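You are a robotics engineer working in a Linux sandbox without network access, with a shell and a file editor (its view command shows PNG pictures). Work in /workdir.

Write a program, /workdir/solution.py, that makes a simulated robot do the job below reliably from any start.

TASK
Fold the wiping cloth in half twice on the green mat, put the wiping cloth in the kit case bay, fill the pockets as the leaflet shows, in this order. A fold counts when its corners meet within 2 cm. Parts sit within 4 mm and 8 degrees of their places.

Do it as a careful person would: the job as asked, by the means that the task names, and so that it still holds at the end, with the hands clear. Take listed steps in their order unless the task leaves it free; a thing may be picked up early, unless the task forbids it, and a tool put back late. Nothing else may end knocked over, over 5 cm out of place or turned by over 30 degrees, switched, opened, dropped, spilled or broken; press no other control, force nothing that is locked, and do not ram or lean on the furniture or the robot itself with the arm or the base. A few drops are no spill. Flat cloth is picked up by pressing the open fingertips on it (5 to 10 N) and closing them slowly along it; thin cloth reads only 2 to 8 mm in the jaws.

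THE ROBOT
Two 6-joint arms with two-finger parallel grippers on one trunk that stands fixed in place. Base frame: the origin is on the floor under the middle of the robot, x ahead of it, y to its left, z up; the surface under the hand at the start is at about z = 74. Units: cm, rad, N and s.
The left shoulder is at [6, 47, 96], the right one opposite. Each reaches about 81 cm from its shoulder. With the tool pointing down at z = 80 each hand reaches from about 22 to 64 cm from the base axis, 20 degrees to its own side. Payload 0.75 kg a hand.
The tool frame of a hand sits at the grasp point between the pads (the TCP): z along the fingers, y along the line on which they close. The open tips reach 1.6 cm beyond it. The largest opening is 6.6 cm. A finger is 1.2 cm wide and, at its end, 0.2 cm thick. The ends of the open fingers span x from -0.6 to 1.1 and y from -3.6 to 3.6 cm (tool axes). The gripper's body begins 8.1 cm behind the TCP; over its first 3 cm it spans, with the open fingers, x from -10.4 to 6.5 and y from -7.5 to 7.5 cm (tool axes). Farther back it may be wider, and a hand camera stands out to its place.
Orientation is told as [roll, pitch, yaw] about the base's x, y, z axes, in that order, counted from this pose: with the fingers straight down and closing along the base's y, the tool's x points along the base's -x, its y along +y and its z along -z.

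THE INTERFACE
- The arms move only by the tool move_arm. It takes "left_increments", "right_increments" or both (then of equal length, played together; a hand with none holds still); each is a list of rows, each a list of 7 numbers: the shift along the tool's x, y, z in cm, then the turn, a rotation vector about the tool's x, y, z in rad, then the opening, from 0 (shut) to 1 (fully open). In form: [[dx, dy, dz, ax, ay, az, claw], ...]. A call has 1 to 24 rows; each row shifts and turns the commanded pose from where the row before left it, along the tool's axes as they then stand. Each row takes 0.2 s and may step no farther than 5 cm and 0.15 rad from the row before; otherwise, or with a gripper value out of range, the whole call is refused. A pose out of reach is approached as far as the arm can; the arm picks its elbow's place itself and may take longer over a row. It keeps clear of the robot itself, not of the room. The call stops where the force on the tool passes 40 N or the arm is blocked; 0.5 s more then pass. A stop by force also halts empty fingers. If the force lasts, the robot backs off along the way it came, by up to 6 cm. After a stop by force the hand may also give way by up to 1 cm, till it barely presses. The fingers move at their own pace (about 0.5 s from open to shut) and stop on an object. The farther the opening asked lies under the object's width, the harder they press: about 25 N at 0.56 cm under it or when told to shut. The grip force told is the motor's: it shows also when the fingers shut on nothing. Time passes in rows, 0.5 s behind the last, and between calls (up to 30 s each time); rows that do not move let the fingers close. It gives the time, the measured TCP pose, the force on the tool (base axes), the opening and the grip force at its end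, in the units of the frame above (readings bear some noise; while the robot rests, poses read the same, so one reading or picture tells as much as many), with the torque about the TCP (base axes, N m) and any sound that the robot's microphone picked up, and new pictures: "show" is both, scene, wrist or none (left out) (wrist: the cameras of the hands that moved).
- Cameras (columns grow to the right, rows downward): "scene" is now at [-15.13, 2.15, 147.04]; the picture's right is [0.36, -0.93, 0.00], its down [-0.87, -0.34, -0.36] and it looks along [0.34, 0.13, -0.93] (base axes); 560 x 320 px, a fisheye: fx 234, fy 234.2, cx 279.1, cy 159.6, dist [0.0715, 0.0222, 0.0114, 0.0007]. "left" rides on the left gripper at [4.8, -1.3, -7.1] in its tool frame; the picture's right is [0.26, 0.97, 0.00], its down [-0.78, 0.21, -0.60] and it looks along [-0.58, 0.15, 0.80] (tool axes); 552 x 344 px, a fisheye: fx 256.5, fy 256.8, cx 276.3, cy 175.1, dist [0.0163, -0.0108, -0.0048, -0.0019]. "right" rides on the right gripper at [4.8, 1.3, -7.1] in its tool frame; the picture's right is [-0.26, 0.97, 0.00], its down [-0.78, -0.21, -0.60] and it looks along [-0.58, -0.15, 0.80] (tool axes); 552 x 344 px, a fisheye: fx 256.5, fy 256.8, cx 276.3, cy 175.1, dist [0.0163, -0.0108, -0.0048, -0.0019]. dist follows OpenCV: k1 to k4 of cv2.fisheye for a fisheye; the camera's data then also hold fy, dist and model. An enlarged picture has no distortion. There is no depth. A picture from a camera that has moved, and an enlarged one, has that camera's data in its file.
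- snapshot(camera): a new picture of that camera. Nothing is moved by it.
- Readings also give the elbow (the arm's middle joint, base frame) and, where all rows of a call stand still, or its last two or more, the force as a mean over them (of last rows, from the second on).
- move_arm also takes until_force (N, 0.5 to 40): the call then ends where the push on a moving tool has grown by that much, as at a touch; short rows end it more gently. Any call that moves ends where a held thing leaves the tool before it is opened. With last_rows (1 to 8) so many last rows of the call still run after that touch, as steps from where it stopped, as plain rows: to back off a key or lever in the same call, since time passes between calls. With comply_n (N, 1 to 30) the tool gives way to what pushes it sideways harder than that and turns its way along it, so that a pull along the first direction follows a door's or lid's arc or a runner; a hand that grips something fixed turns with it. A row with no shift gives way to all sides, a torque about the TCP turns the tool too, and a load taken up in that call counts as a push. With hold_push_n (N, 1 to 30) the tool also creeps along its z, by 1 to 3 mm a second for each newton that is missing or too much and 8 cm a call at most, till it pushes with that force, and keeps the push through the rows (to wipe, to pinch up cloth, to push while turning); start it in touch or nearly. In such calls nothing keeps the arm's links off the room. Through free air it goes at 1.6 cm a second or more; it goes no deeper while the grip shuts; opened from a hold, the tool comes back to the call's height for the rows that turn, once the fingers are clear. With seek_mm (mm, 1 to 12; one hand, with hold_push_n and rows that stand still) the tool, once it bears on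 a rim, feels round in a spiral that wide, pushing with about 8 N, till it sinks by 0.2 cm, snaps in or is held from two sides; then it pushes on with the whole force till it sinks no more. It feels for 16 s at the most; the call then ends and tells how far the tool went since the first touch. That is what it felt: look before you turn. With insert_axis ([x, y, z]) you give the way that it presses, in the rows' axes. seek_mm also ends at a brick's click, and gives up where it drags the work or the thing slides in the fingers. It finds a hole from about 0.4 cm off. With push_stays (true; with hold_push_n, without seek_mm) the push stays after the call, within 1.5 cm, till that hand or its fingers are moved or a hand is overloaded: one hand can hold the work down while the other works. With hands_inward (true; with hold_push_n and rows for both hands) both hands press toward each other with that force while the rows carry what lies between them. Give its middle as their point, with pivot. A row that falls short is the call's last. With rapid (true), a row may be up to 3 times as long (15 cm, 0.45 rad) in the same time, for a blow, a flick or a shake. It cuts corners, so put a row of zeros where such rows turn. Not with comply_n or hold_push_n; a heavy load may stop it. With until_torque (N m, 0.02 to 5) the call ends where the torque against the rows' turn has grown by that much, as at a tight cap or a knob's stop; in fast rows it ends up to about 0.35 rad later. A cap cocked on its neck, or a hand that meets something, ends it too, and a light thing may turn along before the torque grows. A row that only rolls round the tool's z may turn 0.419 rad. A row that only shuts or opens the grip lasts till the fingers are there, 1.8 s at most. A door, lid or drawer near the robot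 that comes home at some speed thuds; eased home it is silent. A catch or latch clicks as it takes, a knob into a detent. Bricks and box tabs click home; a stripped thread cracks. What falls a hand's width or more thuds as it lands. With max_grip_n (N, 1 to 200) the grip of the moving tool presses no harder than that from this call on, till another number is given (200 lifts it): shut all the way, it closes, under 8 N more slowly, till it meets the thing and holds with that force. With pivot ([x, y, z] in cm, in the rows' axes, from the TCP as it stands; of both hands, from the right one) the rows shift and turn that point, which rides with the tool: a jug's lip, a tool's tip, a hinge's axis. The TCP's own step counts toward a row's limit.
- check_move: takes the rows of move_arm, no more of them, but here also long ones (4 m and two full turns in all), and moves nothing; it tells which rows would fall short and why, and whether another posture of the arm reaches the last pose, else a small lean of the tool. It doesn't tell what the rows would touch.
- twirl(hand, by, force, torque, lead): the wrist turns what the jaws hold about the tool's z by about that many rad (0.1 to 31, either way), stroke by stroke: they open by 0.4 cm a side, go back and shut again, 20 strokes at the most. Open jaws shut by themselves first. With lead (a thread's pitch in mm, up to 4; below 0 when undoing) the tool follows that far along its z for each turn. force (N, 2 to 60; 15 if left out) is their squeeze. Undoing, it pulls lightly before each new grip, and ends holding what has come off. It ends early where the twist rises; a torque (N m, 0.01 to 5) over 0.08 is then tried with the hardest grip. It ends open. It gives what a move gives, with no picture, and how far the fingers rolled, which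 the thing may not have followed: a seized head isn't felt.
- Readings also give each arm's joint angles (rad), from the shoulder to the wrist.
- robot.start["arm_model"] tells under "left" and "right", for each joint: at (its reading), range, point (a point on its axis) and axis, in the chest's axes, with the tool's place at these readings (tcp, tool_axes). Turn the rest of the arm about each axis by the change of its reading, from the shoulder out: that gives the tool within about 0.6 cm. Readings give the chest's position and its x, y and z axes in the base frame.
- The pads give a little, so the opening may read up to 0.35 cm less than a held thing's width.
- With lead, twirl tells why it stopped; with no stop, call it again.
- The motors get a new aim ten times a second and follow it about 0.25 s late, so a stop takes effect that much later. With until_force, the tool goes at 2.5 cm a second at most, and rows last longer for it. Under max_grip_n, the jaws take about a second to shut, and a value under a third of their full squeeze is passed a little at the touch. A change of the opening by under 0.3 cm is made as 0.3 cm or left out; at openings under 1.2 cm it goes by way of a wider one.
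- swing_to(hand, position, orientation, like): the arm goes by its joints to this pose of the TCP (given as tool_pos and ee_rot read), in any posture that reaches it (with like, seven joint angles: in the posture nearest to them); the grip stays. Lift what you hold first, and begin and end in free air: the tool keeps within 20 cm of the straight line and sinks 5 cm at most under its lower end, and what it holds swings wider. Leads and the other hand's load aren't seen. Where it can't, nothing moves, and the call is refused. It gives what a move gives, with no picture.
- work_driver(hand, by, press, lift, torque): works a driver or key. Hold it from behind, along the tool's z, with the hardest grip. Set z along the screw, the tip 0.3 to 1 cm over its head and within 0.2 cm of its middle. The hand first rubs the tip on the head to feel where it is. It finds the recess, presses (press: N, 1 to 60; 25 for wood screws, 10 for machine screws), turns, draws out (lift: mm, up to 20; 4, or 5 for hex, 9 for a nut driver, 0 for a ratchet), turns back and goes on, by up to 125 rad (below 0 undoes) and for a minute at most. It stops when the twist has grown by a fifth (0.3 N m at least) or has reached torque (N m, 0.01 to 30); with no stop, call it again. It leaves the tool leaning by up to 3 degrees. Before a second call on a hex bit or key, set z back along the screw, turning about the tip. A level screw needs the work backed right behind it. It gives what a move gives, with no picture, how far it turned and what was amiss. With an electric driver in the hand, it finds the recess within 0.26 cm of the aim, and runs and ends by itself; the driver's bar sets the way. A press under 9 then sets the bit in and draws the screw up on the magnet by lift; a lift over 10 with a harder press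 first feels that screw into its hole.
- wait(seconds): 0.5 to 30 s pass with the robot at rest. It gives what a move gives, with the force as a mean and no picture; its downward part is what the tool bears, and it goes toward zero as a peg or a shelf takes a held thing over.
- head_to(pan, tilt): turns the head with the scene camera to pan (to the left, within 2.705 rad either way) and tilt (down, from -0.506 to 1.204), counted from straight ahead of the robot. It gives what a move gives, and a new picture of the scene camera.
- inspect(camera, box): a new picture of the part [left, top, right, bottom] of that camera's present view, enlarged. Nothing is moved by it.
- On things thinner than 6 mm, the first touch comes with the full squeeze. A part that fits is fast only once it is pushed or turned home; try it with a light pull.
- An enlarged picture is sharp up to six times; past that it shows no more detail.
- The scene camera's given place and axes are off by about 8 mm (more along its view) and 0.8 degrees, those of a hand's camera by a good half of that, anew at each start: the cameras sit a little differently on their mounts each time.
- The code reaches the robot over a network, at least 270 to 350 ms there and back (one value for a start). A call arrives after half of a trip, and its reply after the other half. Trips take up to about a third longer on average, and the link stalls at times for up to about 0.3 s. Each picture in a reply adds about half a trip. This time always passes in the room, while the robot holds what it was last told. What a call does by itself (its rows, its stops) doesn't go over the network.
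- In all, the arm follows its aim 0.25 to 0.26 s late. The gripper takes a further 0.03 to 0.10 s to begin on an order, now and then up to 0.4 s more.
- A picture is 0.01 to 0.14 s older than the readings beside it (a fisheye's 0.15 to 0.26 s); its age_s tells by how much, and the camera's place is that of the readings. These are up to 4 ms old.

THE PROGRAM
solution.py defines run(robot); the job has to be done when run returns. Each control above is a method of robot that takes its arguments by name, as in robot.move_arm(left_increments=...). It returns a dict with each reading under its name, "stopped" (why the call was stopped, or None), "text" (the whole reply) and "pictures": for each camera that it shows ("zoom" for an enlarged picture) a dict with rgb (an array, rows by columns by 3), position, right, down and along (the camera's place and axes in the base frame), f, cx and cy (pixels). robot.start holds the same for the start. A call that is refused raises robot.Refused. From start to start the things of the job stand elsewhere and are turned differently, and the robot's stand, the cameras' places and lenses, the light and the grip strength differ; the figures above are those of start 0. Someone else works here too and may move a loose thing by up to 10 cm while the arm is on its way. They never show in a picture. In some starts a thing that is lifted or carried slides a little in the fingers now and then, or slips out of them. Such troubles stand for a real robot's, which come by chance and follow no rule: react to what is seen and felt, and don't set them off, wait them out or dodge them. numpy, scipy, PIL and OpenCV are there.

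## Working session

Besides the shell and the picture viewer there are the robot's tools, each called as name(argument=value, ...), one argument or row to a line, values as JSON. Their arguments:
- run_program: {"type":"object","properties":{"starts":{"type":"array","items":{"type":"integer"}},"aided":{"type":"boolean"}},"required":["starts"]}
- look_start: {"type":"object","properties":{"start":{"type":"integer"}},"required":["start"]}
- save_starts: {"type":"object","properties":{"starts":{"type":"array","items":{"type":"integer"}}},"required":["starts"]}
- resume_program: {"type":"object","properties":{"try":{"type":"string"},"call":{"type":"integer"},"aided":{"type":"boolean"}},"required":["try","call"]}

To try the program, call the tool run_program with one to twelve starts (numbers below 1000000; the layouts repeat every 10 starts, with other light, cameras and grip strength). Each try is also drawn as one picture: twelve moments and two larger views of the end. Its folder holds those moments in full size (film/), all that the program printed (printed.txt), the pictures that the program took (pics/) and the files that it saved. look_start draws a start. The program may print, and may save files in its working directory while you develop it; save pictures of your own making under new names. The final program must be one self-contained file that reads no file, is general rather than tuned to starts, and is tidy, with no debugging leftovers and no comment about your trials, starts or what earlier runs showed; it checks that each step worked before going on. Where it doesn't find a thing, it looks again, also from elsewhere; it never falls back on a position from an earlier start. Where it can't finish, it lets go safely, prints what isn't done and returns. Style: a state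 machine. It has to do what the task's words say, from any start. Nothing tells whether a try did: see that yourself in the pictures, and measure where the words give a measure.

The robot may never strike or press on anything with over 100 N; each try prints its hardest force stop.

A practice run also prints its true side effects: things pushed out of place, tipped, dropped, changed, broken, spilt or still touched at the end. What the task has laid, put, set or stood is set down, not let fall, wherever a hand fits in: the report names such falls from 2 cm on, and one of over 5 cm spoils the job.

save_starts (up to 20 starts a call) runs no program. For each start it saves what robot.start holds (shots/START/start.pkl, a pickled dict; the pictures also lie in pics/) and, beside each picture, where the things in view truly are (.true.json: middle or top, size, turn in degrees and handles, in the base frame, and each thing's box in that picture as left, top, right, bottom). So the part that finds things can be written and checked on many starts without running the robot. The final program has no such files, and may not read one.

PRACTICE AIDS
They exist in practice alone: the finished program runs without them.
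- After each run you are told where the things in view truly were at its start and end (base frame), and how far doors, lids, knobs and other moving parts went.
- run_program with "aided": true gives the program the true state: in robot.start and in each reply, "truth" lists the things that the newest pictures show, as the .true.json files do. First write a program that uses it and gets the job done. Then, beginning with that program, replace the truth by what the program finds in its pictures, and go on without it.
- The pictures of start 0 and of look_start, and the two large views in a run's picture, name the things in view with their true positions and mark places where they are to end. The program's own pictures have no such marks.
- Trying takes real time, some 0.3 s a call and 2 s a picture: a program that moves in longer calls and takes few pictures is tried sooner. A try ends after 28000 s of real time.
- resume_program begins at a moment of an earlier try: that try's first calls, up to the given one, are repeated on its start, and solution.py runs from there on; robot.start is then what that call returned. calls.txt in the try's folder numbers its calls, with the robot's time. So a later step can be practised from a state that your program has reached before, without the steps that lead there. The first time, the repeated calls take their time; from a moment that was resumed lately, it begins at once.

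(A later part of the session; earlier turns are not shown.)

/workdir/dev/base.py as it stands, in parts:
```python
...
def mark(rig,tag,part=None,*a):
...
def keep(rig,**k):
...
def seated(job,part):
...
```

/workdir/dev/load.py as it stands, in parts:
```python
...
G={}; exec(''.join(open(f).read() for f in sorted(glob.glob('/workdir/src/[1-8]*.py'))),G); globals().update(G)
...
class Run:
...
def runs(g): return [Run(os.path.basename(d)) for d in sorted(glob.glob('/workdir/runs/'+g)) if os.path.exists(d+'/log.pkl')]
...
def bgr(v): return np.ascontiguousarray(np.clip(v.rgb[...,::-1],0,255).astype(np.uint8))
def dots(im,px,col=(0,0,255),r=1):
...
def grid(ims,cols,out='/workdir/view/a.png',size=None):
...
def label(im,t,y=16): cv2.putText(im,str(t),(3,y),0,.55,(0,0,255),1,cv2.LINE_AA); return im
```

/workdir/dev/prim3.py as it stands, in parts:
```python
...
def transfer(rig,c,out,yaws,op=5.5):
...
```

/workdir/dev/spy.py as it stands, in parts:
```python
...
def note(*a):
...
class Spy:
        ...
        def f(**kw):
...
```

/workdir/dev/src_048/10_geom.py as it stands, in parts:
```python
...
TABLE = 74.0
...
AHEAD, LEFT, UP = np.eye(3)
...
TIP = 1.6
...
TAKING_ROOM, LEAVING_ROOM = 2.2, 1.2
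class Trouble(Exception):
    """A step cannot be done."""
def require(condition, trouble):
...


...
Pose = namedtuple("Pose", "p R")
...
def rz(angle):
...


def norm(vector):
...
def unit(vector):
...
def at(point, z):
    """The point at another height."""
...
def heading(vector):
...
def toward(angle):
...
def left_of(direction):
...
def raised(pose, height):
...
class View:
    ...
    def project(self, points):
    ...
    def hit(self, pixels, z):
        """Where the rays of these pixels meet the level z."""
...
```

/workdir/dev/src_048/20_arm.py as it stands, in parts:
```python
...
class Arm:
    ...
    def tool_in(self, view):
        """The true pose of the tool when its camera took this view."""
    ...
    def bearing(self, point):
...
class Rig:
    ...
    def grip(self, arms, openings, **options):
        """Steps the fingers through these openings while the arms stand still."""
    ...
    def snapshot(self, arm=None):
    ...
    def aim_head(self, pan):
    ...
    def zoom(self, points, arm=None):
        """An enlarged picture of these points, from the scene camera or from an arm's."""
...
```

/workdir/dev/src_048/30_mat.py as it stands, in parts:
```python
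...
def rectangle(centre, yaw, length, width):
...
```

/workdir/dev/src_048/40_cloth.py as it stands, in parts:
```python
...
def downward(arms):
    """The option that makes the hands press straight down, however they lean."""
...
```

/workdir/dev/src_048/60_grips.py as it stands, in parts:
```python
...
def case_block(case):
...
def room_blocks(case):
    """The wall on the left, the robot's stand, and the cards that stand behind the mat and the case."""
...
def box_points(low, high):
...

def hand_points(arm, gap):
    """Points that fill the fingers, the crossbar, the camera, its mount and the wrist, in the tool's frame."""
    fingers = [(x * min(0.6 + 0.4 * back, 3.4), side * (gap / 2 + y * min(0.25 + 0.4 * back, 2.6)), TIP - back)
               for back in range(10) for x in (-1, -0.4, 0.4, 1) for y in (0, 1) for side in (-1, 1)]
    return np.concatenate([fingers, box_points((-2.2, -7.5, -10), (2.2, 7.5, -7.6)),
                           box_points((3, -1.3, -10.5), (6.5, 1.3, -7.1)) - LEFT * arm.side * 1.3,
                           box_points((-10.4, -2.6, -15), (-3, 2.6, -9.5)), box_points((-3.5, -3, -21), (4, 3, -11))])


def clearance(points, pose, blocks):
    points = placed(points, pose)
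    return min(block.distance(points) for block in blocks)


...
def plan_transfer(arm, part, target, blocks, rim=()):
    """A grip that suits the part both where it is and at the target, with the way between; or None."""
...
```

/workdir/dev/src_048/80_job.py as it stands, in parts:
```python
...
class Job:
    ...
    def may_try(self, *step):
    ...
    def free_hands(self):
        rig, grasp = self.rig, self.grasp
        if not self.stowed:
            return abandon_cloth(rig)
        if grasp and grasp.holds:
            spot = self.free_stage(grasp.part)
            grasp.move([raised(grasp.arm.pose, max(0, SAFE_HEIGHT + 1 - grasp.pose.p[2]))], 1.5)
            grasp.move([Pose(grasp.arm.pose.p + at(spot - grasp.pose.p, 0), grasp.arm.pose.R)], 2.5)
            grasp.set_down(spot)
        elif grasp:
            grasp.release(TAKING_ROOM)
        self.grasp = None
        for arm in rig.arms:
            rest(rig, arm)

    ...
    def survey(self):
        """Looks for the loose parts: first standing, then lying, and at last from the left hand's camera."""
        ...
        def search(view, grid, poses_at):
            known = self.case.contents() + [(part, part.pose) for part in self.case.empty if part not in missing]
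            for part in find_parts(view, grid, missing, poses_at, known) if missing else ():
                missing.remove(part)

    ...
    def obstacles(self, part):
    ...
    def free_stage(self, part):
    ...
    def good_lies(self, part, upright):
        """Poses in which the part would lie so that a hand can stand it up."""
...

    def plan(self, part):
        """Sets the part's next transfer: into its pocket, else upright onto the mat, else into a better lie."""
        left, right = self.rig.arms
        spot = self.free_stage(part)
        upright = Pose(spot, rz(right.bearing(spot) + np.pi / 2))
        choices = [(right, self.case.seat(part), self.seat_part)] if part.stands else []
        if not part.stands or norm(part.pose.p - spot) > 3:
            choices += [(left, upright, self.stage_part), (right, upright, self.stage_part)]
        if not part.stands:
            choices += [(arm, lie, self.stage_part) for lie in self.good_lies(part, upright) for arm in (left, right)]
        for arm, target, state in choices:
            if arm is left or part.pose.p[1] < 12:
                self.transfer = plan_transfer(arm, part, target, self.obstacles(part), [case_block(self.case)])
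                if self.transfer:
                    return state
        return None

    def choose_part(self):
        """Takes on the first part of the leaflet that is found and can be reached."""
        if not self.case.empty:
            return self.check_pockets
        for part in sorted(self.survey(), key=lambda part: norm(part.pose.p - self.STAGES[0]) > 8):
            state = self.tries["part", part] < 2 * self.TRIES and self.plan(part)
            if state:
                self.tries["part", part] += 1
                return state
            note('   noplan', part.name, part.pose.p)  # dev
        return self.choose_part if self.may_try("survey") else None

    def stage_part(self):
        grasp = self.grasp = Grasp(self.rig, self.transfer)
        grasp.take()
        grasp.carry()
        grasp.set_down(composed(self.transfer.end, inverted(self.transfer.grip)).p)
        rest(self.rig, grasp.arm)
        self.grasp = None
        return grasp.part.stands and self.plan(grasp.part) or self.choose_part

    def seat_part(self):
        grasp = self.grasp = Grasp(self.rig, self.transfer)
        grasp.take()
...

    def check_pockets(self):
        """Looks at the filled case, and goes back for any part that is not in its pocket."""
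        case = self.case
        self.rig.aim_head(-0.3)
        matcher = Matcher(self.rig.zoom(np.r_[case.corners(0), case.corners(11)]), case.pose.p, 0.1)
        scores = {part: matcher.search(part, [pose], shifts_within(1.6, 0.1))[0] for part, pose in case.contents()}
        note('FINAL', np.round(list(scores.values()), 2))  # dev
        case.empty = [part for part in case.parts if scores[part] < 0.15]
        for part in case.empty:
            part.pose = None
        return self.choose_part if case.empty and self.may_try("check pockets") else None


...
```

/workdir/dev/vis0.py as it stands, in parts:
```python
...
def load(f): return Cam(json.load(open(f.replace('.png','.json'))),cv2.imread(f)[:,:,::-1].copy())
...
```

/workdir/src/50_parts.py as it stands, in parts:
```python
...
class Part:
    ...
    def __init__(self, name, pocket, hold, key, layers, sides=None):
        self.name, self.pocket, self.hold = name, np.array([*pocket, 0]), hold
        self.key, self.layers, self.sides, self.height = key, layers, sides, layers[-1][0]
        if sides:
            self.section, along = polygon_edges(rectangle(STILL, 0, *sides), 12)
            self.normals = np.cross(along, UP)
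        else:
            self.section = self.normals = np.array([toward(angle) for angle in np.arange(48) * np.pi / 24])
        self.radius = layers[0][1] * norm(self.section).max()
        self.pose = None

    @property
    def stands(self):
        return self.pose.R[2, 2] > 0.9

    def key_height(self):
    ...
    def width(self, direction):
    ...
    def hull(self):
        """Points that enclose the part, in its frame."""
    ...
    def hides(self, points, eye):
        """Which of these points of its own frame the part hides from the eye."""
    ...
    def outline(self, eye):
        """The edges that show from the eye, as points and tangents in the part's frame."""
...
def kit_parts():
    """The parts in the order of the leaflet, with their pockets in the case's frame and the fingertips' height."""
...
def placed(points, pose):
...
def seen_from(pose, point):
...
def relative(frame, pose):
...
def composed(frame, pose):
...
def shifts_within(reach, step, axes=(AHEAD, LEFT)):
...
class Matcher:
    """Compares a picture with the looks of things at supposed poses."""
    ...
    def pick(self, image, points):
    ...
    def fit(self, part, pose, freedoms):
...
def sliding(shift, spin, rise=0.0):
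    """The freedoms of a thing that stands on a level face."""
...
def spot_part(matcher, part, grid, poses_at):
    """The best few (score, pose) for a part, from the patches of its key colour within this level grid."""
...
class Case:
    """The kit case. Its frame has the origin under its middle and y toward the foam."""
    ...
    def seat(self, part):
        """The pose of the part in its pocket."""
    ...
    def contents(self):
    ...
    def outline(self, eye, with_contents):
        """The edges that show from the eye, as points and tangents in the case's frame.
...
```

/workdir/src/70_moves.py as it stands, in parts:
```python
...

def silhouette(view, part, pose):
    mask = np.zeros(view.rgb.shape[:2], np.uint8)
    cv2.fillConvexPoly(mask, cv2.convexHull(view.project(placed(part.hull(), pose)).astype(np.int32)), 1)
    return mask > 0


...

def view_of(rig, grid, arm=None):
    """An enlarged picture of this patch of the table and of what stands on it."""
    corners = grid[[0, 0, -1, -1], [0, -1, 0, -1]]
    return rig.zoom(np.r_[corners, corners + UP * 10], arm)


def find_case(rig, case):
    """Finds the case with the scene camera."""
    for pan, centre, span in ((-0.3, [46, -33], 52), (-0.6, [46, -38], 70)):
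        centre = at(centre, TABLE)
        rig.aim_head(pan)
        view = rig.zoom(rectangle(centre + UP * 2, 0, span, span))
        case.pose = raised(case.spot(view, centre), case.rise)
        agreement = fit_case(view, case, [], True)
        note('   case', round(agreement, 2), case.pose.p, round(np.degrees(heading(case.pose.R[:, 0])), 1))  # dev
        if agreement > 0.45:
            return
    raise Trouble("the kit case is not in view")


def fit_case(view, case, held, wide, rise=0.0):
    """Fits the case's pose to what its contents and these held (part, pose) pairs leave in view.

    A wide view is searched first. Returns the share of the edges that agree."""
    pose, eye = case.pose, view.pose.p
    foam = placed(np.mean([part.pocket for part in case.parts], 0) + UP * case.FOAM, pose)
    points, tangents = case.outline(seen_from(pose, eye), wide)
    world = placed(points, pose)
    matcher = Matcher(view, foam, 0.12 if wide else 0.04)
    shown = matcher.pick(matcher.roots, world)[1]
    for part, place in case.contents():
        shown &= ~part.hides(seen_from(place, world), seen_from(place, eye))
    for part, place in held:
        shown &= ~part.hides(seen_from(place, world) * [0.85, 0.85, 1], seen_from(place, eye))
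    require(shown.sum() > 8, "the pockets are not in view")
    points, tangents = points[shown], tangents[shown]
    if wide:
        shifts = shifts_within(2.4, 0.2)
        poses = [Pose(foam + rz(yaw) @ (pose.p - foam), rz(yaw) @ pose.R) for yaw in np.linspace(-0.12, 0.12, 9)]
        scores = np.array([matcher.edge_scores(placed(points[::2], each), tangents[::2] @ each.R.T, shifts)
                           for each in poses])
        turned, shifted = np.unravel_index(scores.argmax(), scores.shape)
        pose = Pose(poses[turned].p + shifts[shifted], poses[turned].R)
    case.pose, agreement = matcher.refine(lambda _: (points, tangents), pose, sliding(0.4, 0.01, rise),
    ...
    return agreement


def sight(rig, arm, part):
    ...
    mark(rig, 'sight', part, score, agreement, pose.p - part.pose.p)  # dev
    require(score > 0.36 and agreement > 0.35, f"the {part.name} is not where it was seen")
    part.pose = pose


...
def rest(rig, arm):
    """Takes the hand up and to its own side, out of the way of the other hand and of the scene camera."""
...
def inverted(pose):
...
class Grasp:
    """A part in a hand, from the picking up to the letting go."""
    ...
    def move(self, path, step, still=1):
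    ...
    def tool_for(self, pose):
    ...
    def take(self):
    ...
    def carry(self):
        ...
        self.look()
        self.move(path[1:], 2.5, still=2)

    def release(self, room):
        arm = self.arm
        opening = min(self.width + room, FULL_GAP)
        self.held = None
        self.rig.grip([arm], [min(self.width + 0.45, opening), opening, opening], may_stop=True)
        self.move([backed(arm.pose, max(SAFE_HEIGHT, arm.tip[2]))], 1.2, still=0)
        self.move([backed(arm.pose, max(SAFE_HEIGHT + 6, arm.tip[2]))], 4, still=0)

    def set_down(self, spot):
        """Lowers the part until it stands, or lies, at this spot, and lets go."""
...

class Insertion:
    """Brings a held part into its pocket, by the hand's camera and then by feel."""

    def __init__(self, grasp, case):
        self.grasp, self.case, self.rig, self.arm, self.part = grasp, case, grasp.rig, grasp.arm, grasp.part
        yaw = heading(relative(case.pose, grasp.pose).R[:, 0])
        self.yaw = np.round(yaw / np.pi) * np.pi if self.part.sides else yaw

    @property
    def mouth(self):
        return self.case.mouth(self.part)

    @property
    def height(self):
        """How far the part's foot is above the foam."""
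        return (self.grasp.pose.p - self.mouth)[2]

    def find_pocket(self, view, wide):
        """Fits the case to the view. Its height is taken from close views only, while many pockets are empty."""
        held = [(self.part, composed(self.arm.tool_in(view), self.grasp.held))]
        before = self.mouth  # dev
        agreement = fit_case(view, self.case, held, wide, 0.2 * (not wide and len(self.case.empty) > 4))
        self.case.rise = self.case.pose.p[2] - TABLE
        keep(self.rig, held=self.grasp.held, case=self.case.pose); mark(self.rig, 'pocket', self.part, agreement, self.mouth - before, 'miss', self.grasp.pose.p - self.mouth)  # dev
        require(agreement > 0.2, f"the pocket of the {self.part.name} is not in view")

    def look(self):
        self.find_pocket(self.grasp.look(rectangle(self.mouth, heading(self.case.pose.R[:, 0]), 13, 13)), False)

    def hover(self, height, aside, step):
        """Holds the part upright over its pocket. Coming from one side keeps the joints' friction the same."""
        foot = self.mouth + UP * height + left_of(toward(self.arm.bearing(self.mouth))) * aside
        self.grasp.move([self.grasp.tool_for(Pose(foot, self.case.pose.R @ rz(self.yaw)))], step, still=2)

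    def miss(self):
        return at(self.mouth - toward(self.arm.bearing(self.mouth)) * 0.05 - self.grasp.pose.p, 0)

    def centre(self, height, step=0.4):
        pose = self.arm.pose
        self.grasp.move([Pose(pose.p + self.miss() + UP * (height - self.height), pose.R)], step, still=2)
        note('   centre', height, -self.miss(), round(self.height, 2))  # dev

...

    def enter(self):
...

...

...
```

View /workdir/view/a.png

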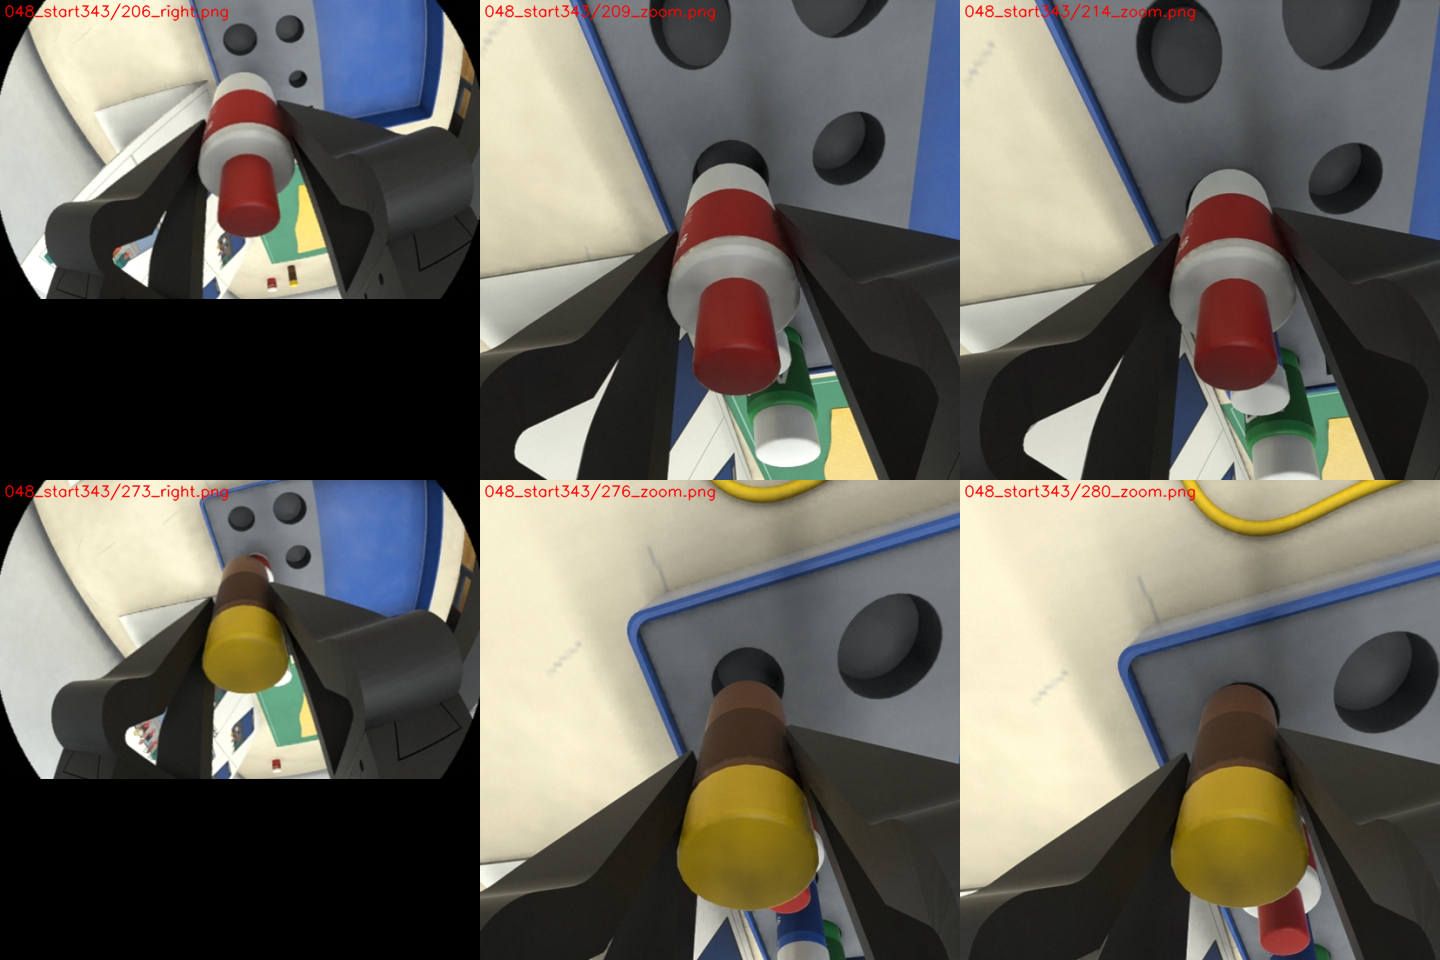

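```bash
cd /workdir; python3 - <<'E'
p='src/60_grips.py'; s=open(p).read()
a=s.index('def hand_points(arm, gap):'); b=s.index('def clearance(')
s=s[:a]+'''def finger_points(gap):
    """Points that fill each of the two fingers, in the tool's frame."""
    return [np.array([(x * min(0.6 + 0.4 * back, 3.4), side * (gap / 2 + y * min(0.25 + 0.4 * back, 2.6)), TIP - back)
                      for back in range(10) for x in (-1, -0.4, 0.4, 1) for y in (0, 1)]) for side in (-1, 1)]


def hand_points(arm, gap):
    """Points that fill the fingers, the crossbar, the camera, its mount and the wrist, in the tool's frame."""
    return np.concatenate([*finger_points(gap), box_points((-2.2, -7.5, -10), (2.2, 7.5, -7.6)),
                           box_points((3, -1.3, -10.5), (6.5, 1.3, -7.1)) - LEFT * arm.side * 1.3,
                           box_points((-10.4, -2.6, -15), (-3, 2.6, -9.5)), box_points((-3.5, -3, -21), (4, 3, -11))])


'''+s[b:]
open(p,'w').write(s)

p='src/70_moves.py'; s=open(p).read()
a=s.index('def silhouette('); b=s.index('def view_of(')
s=s[:a]+'''def silhouette(view, *bodies):
    """The pixels that these convex bodies cover, each given by its points."""
    mask = np.zeros(view.rgb.shape[:2], np.uint8)
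    for points in bodies:
        cv2.fillConvexPoly(mask, cv2.convexHull(view.project(points).astype(np.int32)), 1)
    return mask > 0


def find_parts(view, grid, parts, poses_at, known, blocks):
    """Looks for these parts on this patch of the table, beside the known (part, pose) pairs and outside the blocks.

    Sets the poses of those that it finds, and returns them."""
    matcher = Matcher(view, grid.mean((0, 1)), 0.15)
    candidates = [(score, part, pose) for part in parts for score, pose in spot_part(matcher, part, grid, poses_at)
                  if clearance(UP[None] * part.hold, pose, blocks) > 0 and not part.is_mistaken_at(pose)]
    found, taken = [], silhouette(view, *(placed(part.hull(), pose) for part, pose in known))
    for score, part, pose in sorted(candidates, key=lambda each: -each[0]):
        mask = silhouette(view, placed(part.hull(), pose))
        if score > 0.4 and part not in found and (mask & taken).sum() < 0.6 * mask.sum():
            part.pose = matcher.fit(part, pose, sliding(0.4, 0.2))[0]
            note('   found', part.name, poses_at.__name__, round(score, 2), part.pose.p) if len(parts) < 3 else 0  # dev
            found.append(part)
            taken |= mask
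    return found


'''+s[b:]
a=s.index('def find_case(rig, case):'); b=s.index('    pose, eye = case.pose, view.pose.p')
s=s[:a]+'''def find_case(rig, case):
    """Finds the case with the scene camera: near the place where it last was, or else anywhere."""
    for pan, centre, span in ((-0.3, [46, -33], 52), (-0.6, [46, -38], 70)):
        centre = at(centre, TABLE)
        rig.aim_head(pan)
        view = rig.zoom(rectangle(centre + UP * 2, 0, span, span))
        if case.home and fit_case(view, case, [], True) > 0.6:
            return
        case.pose = raised(case.spot(view, centre), case.rise)
        if fit_case(view, case, [], True) > 0.45:
            return
    raise Trouble("the kit case is not in view")


def fit_case(view, case, covers, wide, rise=0.0):
    """Fits the case's pose to the edges that its contents and these convex bodies leave in view.

    A wide view is searched first. Returns the share of the edges that agree."""
'''+s[b:]
a=s.index('    shown = matcher.pick(matcher.roots, world)[1]'); b=s.index('    points, tangents = points[shown], tangents[shown]\n    if wide')
s=s[:a]+'''    covered, shown = matcher.pick(silhouette(view, *covers), world)
    shown &= ~covered
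    for part, place in case.contents():
        shown &= ~part.hides(seen_from(place, world), seen_from(place, eye))
    if shown.sum() < 8:
        return 0.0
'''+s[b:]
s=s.replace('''    require(score > 0.36 and agreement > 0.35, f"the {part.name} is not where it was seen")
    part.pose = pose
''','''    if score < 0.36 or agreement < 0.35:
        part.mistakes.append(part.pose)
        raise Trouble(f"the {part.name} is not where it was seen")
    part.pose = pose
''')
s=s.replace('''        self.move(path[1:], 2.5, still=2)

''','''        self.move(path[1:], 2.5, still=2)

    def put_back(self):
        """Returns the part along its way to where it was taken."""
        path = self.transfer.path
        nearest = np.argmin([norm((pose.p - self.arm.pose.p)[:2]) for pose in path])
        self.move([raised(self.arm.pose, max(0, path[nearest].p[2] - self.arm.pose.p[2]))], 1.5)
        self.move(path[nearest::-1], 2.5)
        self.set_down(self.part.pose.p)

''')
a=s.index('class Insertion:')
s=s[:a]+'''class Insertion:
    """Brings a held part into its pocket, by the hand's camera and then by feel."""

    def __init__(self, grasp, case):
        self.grasp, self.case, self.rig, self.arm, self.part = grasp, case, grasp.rig, grasp.arm, grasp.part
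        yaw = heading(relative(case.pose, grasp.pose).R[:, 0])
        self.yaw = np.round(yaw / np.pi) * np.pi if self.part.sides else yaw

    @property
    def mouth(self):
        return self.case.mouth(self.part)

    @property
    def height(self):
        """How far the part's foot is above the foam."""
        return (self.grasp.pose.p - self.mouth)[2]

    def find_pocket(self, view, wide):
        """Fits the case to the view. Its height is taken from close views only, while many pockets are empty."""
        hand = [placed(self.part.hull() * [1.12, 1.12, 1], self.grasp.held),
                *(finger[finger[:, 2] > -6] for finger in finger_points(self.grasp.width))]
        covers = [placed(body, self.arm.tool_in(view)) for body in hand]
        before = self.mouth  # dev
        agreement = fit_case(view, self.case, covers, wide, 0.2 * (not wide and len(self.case.empty) > 4))
        self.case.rise = self.case.pose.p[2] - TABLE
        keep(self.rig, held=self.grasp.held, case=self.case.pose); mark(self.rig, 'pocket', self.part, agreement, self.mouth - before, 'miss', self.grasp.pose.p - self.mouth)  # dev
        return agreement

    def look(self):
        """Measures the part and the pocket from close by. A view that shows too little leaves the pocket as it was."""
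        before = self.case.pose
        view = self.grasp.look(rectangle(self.mouth, heading(before.R[:, 0]), 13, 13))
        if self.find_pocket(view, False) < 0.3:
            self.case.pose = before

    def hover(self, height, aside, step):
        """Holds the part upright over its pocket. Coming from one side keeps the joints' friction the same."""
        foot = self.mouth + UP * height + left_of(toward(self.arm.bearing(self.mouth))) * aside
        self.grasp.move([self.grasp.tool_for(Pose(foot, self.case.pose.R @ rz(self.yaw)))], step, still=2)

    def miss(self):
        return at(self.mouth - toward(self.arm.bearing(self.mouth)) * 0.05 - self.grasp.pose.p, 0)

    def centre(self, height, step=0.4):
        pose = self.arm.pose
        self.grasp.move([Pose(pose.p + self.miss() + UP * (height - self.height), pose.R)], step, still=2)
        note('   centre', height, -self.miss(), round(self.height, 2))  # dev

    def push(self, force, rows, **options):
        self.rig.grip([self.arm], [0.0] * rows, hold_push_n=force, may_stop=True, **downward([self.arm]), **options)
        note('   push', force, options, -self.miss(), round(self.height, 2), self.arm.force)  # dev

    def enter(self):
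        """Finds the pocket from above and sets the part's foot into its mouth."""
        require(self.find_pocket(self.rig.snapshot(self.arm), True) > 0.3,
                f"the pocket of the {self.part.name} is not in view")
        self.hover(4.5, 1.0, 1.5)
        self.hover(2.2, 0.35, 0.8)
        self.look()
        self.hover(1.4, 0.12, 0.5)
        self.centre(0.9)
        self.centre(0.6)
        self.look()
        for height in (0.45, 0.35, 0.25, 0.15):
            self.centre(height)
            if norm(self.miss()) < 0.05:
                break
        self.centre(-0.8, 0.25)
        if self.height > -0.45:
            self.push(3, 5)
        if self.height > -0.6:
            self.push(6, 4, seek_mm=4)

    def sink(self):
        """Pushes the part down, and rights it where it is wedged. True if it reaches the pocket's floor."""
        for _ in range(3):
            for _ in range(4):
                before = self.height
                self.push(5, 8)
                if self.height > before - 0.1 or self.height < 0.15 - self.case.DEPTH:
                    break
            self.grasp.look()
            note('   in', -self.miss(), round(self.height, 2))  # dev
            if self.height > -0.5:
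                return False
            self.case.pose = Pose(self.case.pose.p - self.miss(), self.case.pose.R)
            if self.height < 0.7 - self.case.DEPTH:
                return True
            for _ in range(2):
                self.hover(self.height + 0.1, 0, 0.3)
        return False

    def restore_case(self):
        """Draws the case back by the seated part, as far as the feeling round has dragged it from its place."""
        drift = at(self.mouth - placed(self.part.pocket, self.case.home), 0)
        if norm(drift) > 1.0:
            pose = self.arm.pose
            self.grasp.move([Pose(pose.p - unit(drift) * min(norm(drift), 2.0), pose.R)], 0.3, still=2)
            self.case.pose = Pose(self.case.pose.p + at(self.arm.pose.p - pose.p, 0), self.case.pose.R)
            self.push(4, 5)
            note('   drift', drift, self.arm.pose.p - pose.p)  # dev

    def run(self):
        for _ in range(3):
            self.enter()
            if self.sink():
                self.restore_case()
                self.case.empty.remove(self.part)
                return self.grasp.release(LEAVING_ROOM)
            for height in (2.0, 5.0):
                self.grasp.move([raised(self.arm.pose, height - self.height)], 0.8, still=2)
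        raise Trouble(f"the {self.part.name} does not go into its pocket")
'''
open(p,'w').write(s)

p='src/50_parts.py'; s=open(p).read()
s=s.replace('''        self.pose = None

    @property
    def stands(self):
        return self.pose.R[2, 2] > 0.9
''','''        self.pose, self.mistakes = None, []

    @property
    def stands(self):
        return self.pose.R[2, 2] > 0.9

    def is_mistaken_at(self, pose):
        """Whether two closer looks have not found the part where it seemed to be at this pose."""
        return sum(norm(placed(UP * self.hold, pose) - placed(UP * self.hold, other)) < 2
                   and abs(pose.R[2, 2] - other.R[2, 2]) < 0.5 for other in self.mistakes) > 1
''')
open(p,'w').write(s)

p='src/80_job.py'; s=open(p).read()
a=s.index('        if grasp and grasp.holds:'); b=s.index('        elif grasp:')
s=s[:a]+'''        if grasp and grasp.holds:
            grasp.put_back()
'''+s[b:]
s=s.replace('''            for part in find_parts(view, grid, missing, poses_at, known) if missing else ():''','''            for part in find_parts(view, grid, missing, poses_at, known, room_blocks(self.case)) if missing else ():''')
a=s.index('    def plan(self, part):'); b=s.index('    def check_pockets(self):')
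s=s[:a]+'''    def plan(self, part):
        """Sets the part's next transfer: into its pocket, else upright onto the mat, else into a better lie."""
        left, right = self.rig.arms
        spot = self.free_stage(part)
        upright = Pose(spot, rz(right.bearing(spot) + np.pi / 2))
        choices = [(right, self.case.seat(part), self.seat_part)] if part.stands else []
        if not part.stands or norm(part.pose.p - spot) > 3:
            choices += [(left, upright, self.stage_part), (right, upright, self.stage_part)]
        if not part.stands:
            choices += [(arm, lie, self.stage_part) for lie in self.good_lies(part, upright) for arm in (left, right)]
        for arm, target, state in choices if self.tries["part", part] < 3 * self.TRIES else ():
            if arm is left or part.pose.p[1] < 12:
                self.transfer = plan_transfer(arm, part, target, self.obstacles(part), [case_block(self.case)])
                if self.transfer:
                    self.tries["part", part] += 1
                    return state
        note('   noplan', part.name, part.pose.p)  # dev
        return None

    def choose_part(self):
        """Takes on the first part of the leaflet that is found and can be reached."""
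        if not self.case.empty:
            return self.check_pockets
        for part in sorted(self.survey(), key=lambda part: norm(part.pose.p - self.STAGES[0]) > 8):
            state = self.plan(part)
            if state:
                return state
        return self.choose_part if self.may_try("survey") else None

    def stage_part(self):
        grasp = self.grasp = Grasp(self.rig, self.transfer)
        grasp.take()
        grasp.carry()
        grasp.set_down(composed(self.transfer.end, inverted(self.transfer.grip)).p)
        rest(self.rig, grasp.arm)
        self.grasp = None
        return self.plan(grasp.part) or self.choose_part

    def seat_part(self):
        find_case(self.rig, self.case)
        grasp = self.grasp = Grasp(self.rig, self.transfer)
        grasp.take()
        grasp.carry()
        Insertion(grasp, self.case).run()
        seated(self, grasp.part)  # dev
        rest(self.rig, grasp.arm)
        self.grasp = None
        return self.choose_part

'''+s[b:]
s=s.replace('''        case = self.case
        self.rig.aim_head(-0.3)
        matcher =''','''        case = self.case
        find_case(self.rig, case)
        matcher =''').replace("shifts_within(1.6, 0.1)","shifts_within(0.6, 0.1)")
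open(p,'w').write(s)
E
sed -i 's/held=\[(part,composed(r.rig.right.tool_in(v),Pose(\*S\[n\]\[.held.\])))\]/held=[placed(b,r.rig.right.tool_in(v)) for b in [placed(part.hull()*[1.12,1.12,1],Pose(*S[n]["held"])),*(f[f[:,2]>-6] for f in finger_points(part.width(Pose(*S[n]["held"]).R[1])))]]/' dev/t_case.py; python3 dev/t_case.py '048_*[0135]' | cut -c1-250
cat > /tmp/c.py <<'E'
exec(open('/workdir/dev/load.py').read()); G['note']=lambda*a:0
ims=[]
for name,k,i in (('048_start343',3,2),('048_start305',7,2),('048_start300',4,2),('048_start301',6,1),('048_start307',7,2),('048_start309',1,0)):
    r=Run(name); S=pickle.load(open(r.d+'state.pkl','rb')); txt=open(r.d+'log.txt').read(); done={int(k):int(n) for n,k in re.findall(r'## (\d+) done(\d)',txt)}
    n=int(re.findall(r'## (\d+) pocket%d'%k,txt)[i]); j=[j for j,p in enumerate(r.pics) if p[0]['n']==n][0]; v=r.view(j)
    case=Case(kit_parts()); case.empty=[p for i,p in enumerate(case.parts) if done.get(i,1e9)>n]; part=case.parts[k]; H=Pose(*S[n]['held']); P=Pose(*S[n]['case']); case.pose=P; m=case.mouth(part)
    R=rz(heading(P.R[:,0])); case.pose=Pose(at(v.hit(v.project(m),77.7)-R@part.pocket,74.1),R)
    cov=[placed(b,r.rig.right.tool_in(v)) for b in [placed(part.hull()*[1.12,1.12,1],H),*(f[f[:,2]>-6] for f in finger_points(part.width(H.R[1])))]]
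    ag=fit_case(v,case,cov,i==0); im=bgr(v); im[silhouette(v,*cov),1]+=40; pts,_=case.outline(seen_from(case.pose,v.pose.p),i==0); dots(im,v.project(placed(pts,case.pose)),r=1.2)
    ims.append(label(im,'%.2f miss %s'%(ag,composed(r.rig.right.tool_in(v),H).p-case.mouth(part))))
grid(ims,3,size=520)
E
python3 /tmp/c.py
```

```text
300 0 0.97 (0.1 0.4) | 1 0.73 (0.1 0.3) | 2 0.91 (0.1 0.3) | 3 0.92 (0.1 0.2) | 4 0.53 (-0.1 0.4) | 4 0.83 (0.0 0.5) | 5 0.94 (-0.0 0.4) | 5 0.81 (-0.0 0.4) | 6 0.94 (0.2 0.4) | 6 0.89 (0.2 0.4) 0.26
301 0 0.92 (0.0 0.1) | 1 0.85 (0.0 0.1) | 2 0.91 (-0.0 0.2) | 3 1.00 (0.0 0.1) | 4 0.96 (-0.2 0.2) | 5 0.84 (-0.1 0.2) | 6 0.62 (-0.2 0.2) | 6 0.61 (-0.2 0.2) | 7 0.59 (-0.1 0.2) | 7 0.57 (-0.1 0.2) 0.43
303 0 0.94 (-1.2 -0.6) | 1 0.90 (-1.2 -0.5) | 2 0.67 (-1.4 -0.5) | 3 0.90 (-1.5 -0.4) | 4 0.83 (-1.2 -0.4) | 5 0.77 (-1.3 -0.4) | 5 0.75 (-1.3 -0.5) | 6 0.73 (-1.3 -0.3) | 7 0.73 (-1.2 -0.3) | 7 0.77 (-1.3 -0.3) 0.19
305 0 1.00 (0.2 -0.1) | 1 0.90 (0.2 0.1) | 2 0.82 (0.3 0.1) | 3 0.69 (0.3 0.0) | 4 0.87 (0.2 -0.1) | 5 0.75 (0.2 -0.1) | 6 0.61 (0.2 -0.0) | 7 0.59 (0.3 0.0) DIFF 0.2 | 7 0.69 (0.3 -0.0) 0.6
341 0 0.77 (0.1 0.1) | 1 0.91 (0.1 0.2) | 3 0.82 (0.1 0.2) | 4 0.95 (0.1 0.2) | 2 0.99 (0.1 0.2) | 5 0.78 (-0.0 0.3) | 6 0.53 (0.1 0.1) | 7 0.90 (0.2 0.3) | 7 0.72 (0.0 0.3) 0.15
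343 0 0.92 (-0.9 -0.5) | 1 0.78 (-1.1 -0.3) | 2 0.84 (-1.1 -0.3) | 3 1.00 (-1.3 -0.4) | 4 0.80 (-0.8 -0.5) | 5 0.77 (-1.0 -0.4) | 6 0.70 (-1.1 -0.4) | 7 0.94 (-1.1 -0.4) 0.22
```

View /workdir/view/a.png

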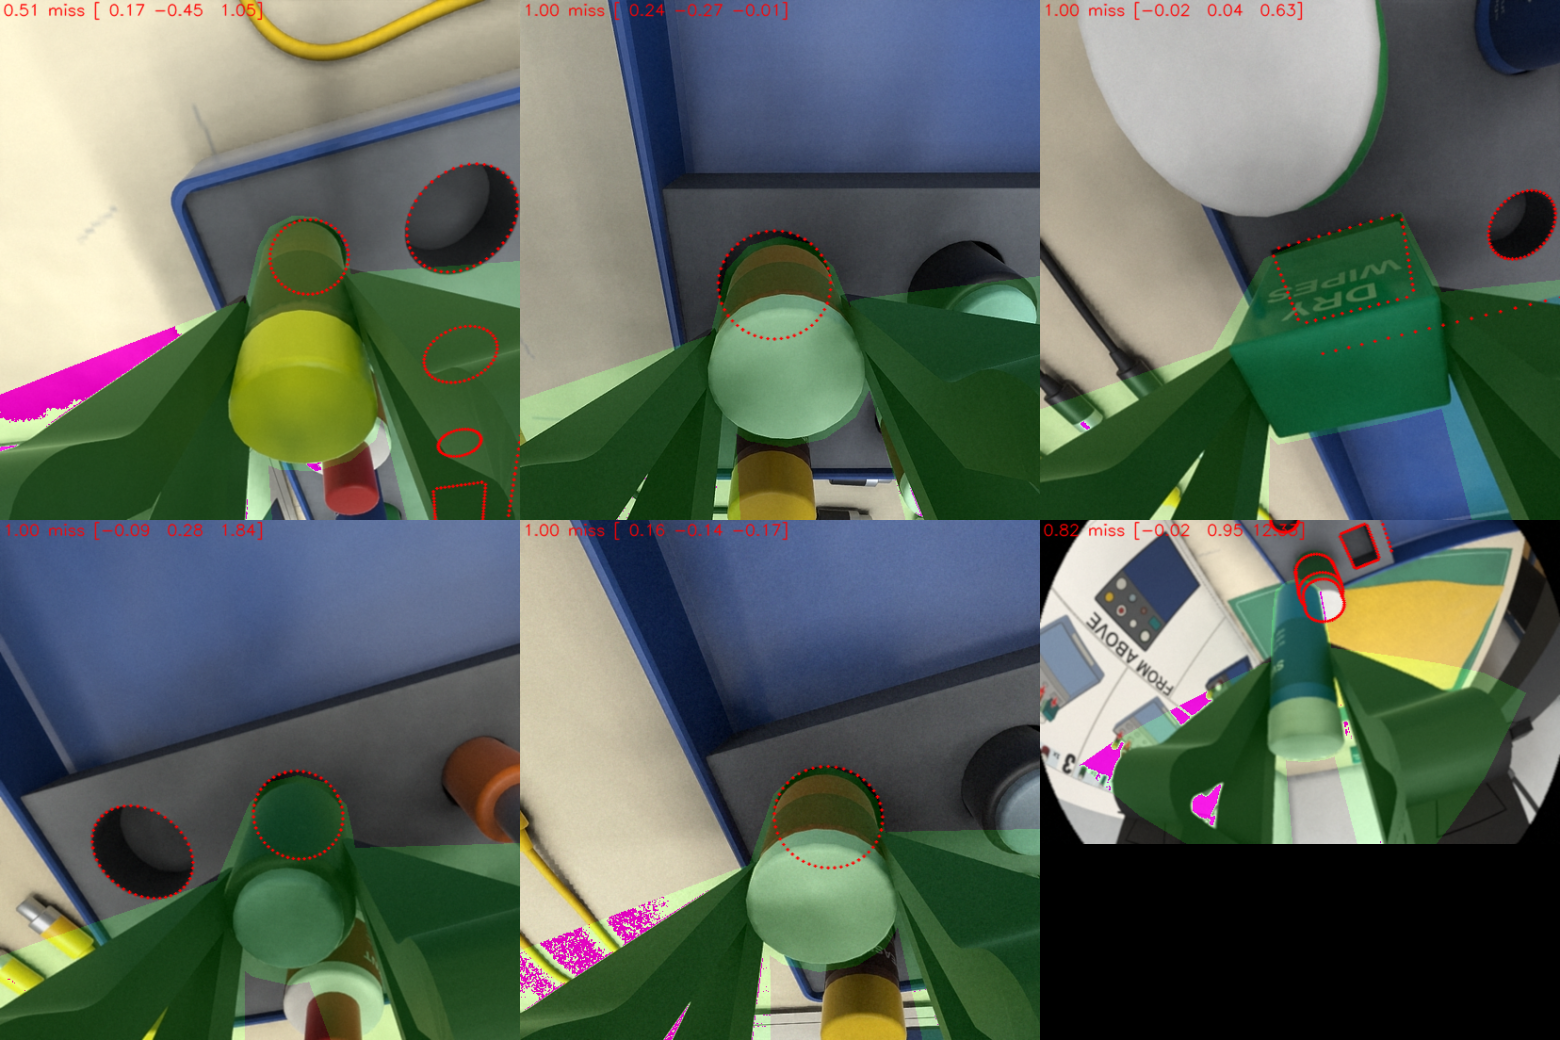

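```bash
cd /workdir; cat > /tmp/c2.py <<'E'
exec(open('/workdir/dev/load.py').read()); G['note']=lambda*a:0
ALL=[]
for r in runs('048_*'):
    S=pickle.load(open(r.d+'state.pkl','rb')); txt=open(r.d+'log.txt').read(); done={int(k):int(n) for n,k in re.findall(r'## (\d+) done(\d)',txt)}; cnt={}; out={}
    for n,k,ag in re.findall(r'## (\d+) pocket(\d) (\S+)',txt):
        n,k=int(n),int(k); j=[j for j,p in enumerate(r.pics) if p[0]['n']==n][0]
        if r.pics[j][1]!='zoom' or cnt.get(k,0)>1: continue
        cnt[k]=cnt.get(k,0)+1; v=r.view(j)
        case=Case(kit_parts()); case.empty=[p for i,p in enumerate(case.parts) if done.get(i,1e9)>n]; part=case.parts[k]; H=Pose(*S[n]['held']); P=Pose(*S[n]['case']); case.pose=P; m=case.mouth(part)
        z=np.mean([x[0] for kk in out for x in out[kk] if kk<4] or [0.1])
        R=rz(heading(P.R[:,0])); case.pose=Pose(at(v.hit(v.project(m),77.6+z)-R@part.pocket,74+z),R)
        cov=[placed(b,r.rig.right.tool_in(v)) for b in [placed(part.hull()*[1.08,1.08,1],H),*(f[f[:,2]>-6] for f in finger_points(part.width(H.R[1])))]]
        ag=fit_case(v,case,cov,False,.15); out.setdefault(k,[]).append((case.pose.p[2]-74,ag,case.mouth(part)-m)); ALL.append((k,cnt[k],case.pose.p[2]-74-z,ag))
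    print(r.d[-4:-1],' | '.join('%d:'%k+' '.join('%+.2f'%x[0] for x in o) for k,o in out.items()))
A=np.array(ALL)
for k in range(8): print(k,[('%.2f±%.2f ag %.2f min %.2f'%(a[:,2].mean(),a[:,2].std(),a[:,3].mean(),a[:,3].min())) for a in (A[(A[:,0]==k)&(A[:,1]==i)] for i in (1,2))])
E
python3 /tmp/c2.py
```

```text
300 0:+0.06 +0.05 | 1:+0.03 +0.07 | 2:+0.02 +0.04 | 3:+0.05 +0.06 | 4:+0.14 +0.14 | 6:-0.08 +0.01
301 0:+0.06 +0.07 | 1:+0.03 +0.04 | 2:+0.04 +0.06 | 3:+0.05 +0.06 | 4:+0.07 +0.12 | 5:+0.06 +0.08 | 6:+0.09 +0.09
302 0:-0.02 -0.04 | 1:-0.07 -0.06 | 2:-0.10 -0.10 | 3:-0.12 -0.08 | 4:-0.00 -0.04 | 5:-0.06 -0.04 | 6:-0.08 -0.08 | 7:-0.04 +0.01
303 0:+0.32 +0.31 | 1:+0.22 +0.25 | 2:+0.22 +0.28 | 3:+0.32 +0.37 | 4:+0.24 +0.24 | 5:+0.25 +0.26 | 6:+0.22 +0.20 | 7:+0.31 +0.33
304 0:+0.35 +0.33 | 1:+0.32 +0.32 | 2:+0.26 +0.27 | 3:+0.26 +0.23 | 4:+0.39 +0.35
305 0:+0.12 +0.13 | 1:+0.10 +0.10 | 2:+0.05 +0.06 | 3:+0.08 +0.10 | 4:+0.08 +0.08 | 5:+0.07 +0.14 | 6:+0.07 +0.12 | 7:+0.09 +0.07
307 0:+0.02 +0.02 | 1:-0.00 +0.00 | 2:+0.01 +0.00 | 3:+0.02 +0.09 | 4:+0.04 +0.05 | 5:-0.00 +0.03 | 6:+0.04 +0.05 | 7:+0.13 +0.05
309 0:+0.18 +0.21 | 1:+0.20 +0.22 | 2:+0.23 +0.24 | 3:+0.24 +0.24 | 4:+0.19 +0.17 | 5:+0.17 +0.21 | 6:+0.24 +0.21 | 7:+0.23 +0.26
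336 0:+0.02 +0.02 | 1:+0.01 +0.04 | 2:+0.01 +0.04 | 3:+0.03 +0.04 | 4:-0.00 +0.02 | 6:+0.01 +0.01 | 7:+0.07 +0.01
338 0:+0.13 +0.16 | 2:+0.14 +0.17 | 3:+0.17 +0.22 | 4:+0.08 +0.06 | 5:+0.15 +0.16 | 6:+0.13 +0.13 | 7:+0.24 +0.21
341 0:+0.03 +0.03 | 1:+0.01 +0.03 | 3:+0.01 +0.01 | 4:+0.10 +0.09 | 2:+0.01 +0.01 | 5:+0.06 +0.06 | 6:-0.02 -0.00 | 7:+0.12 +0.04
343 0:+0.38 +0.36 | 1:+0.26 +0.28 | 2:+0.30 +0.35 | 3:+0.36 +0.40 | 4:+0.25 +0.23 | 5:+0.16 +0.20 | 6:+0.23 +0.25 | 7:+0.29 +0.32
0 ['0.04±0.14 ag 0.96 min 0.92', '-0.00±0.02 ag 0.97 min 0.88']
1 ['-0.03±0.03 ag 0.94 min 0.86', '-0.01±0.02 ag 0.96 min 0.88']
2 ['-0.03±0.03 ag 0.90 min 0.86', '-0.00±0.03 ag 0.92 min 0.88']
3 ['0.00±0.03 ag 0.97 min 0.88', '0.03±0.04 ag 0.96 min 0.91']
4 ['0.01±0.06 ag 0.99 min 0.98', '0.00±0.07 ag 0.99 min 0.97']
5 ['-0.03±0.06 ag 0.97 min 0.84', '-0.00±0.05 ag 0.95 min 0.80']
6 ['-0.03±0.05 ag 0.92 min 0.16', '-0.02±0.04 ag 0.90 min 0.15']
7 ['0.04±0.05 ag 1.00 min 1.00', '0.02±0.03 ag 1.00 min 1.00']
```

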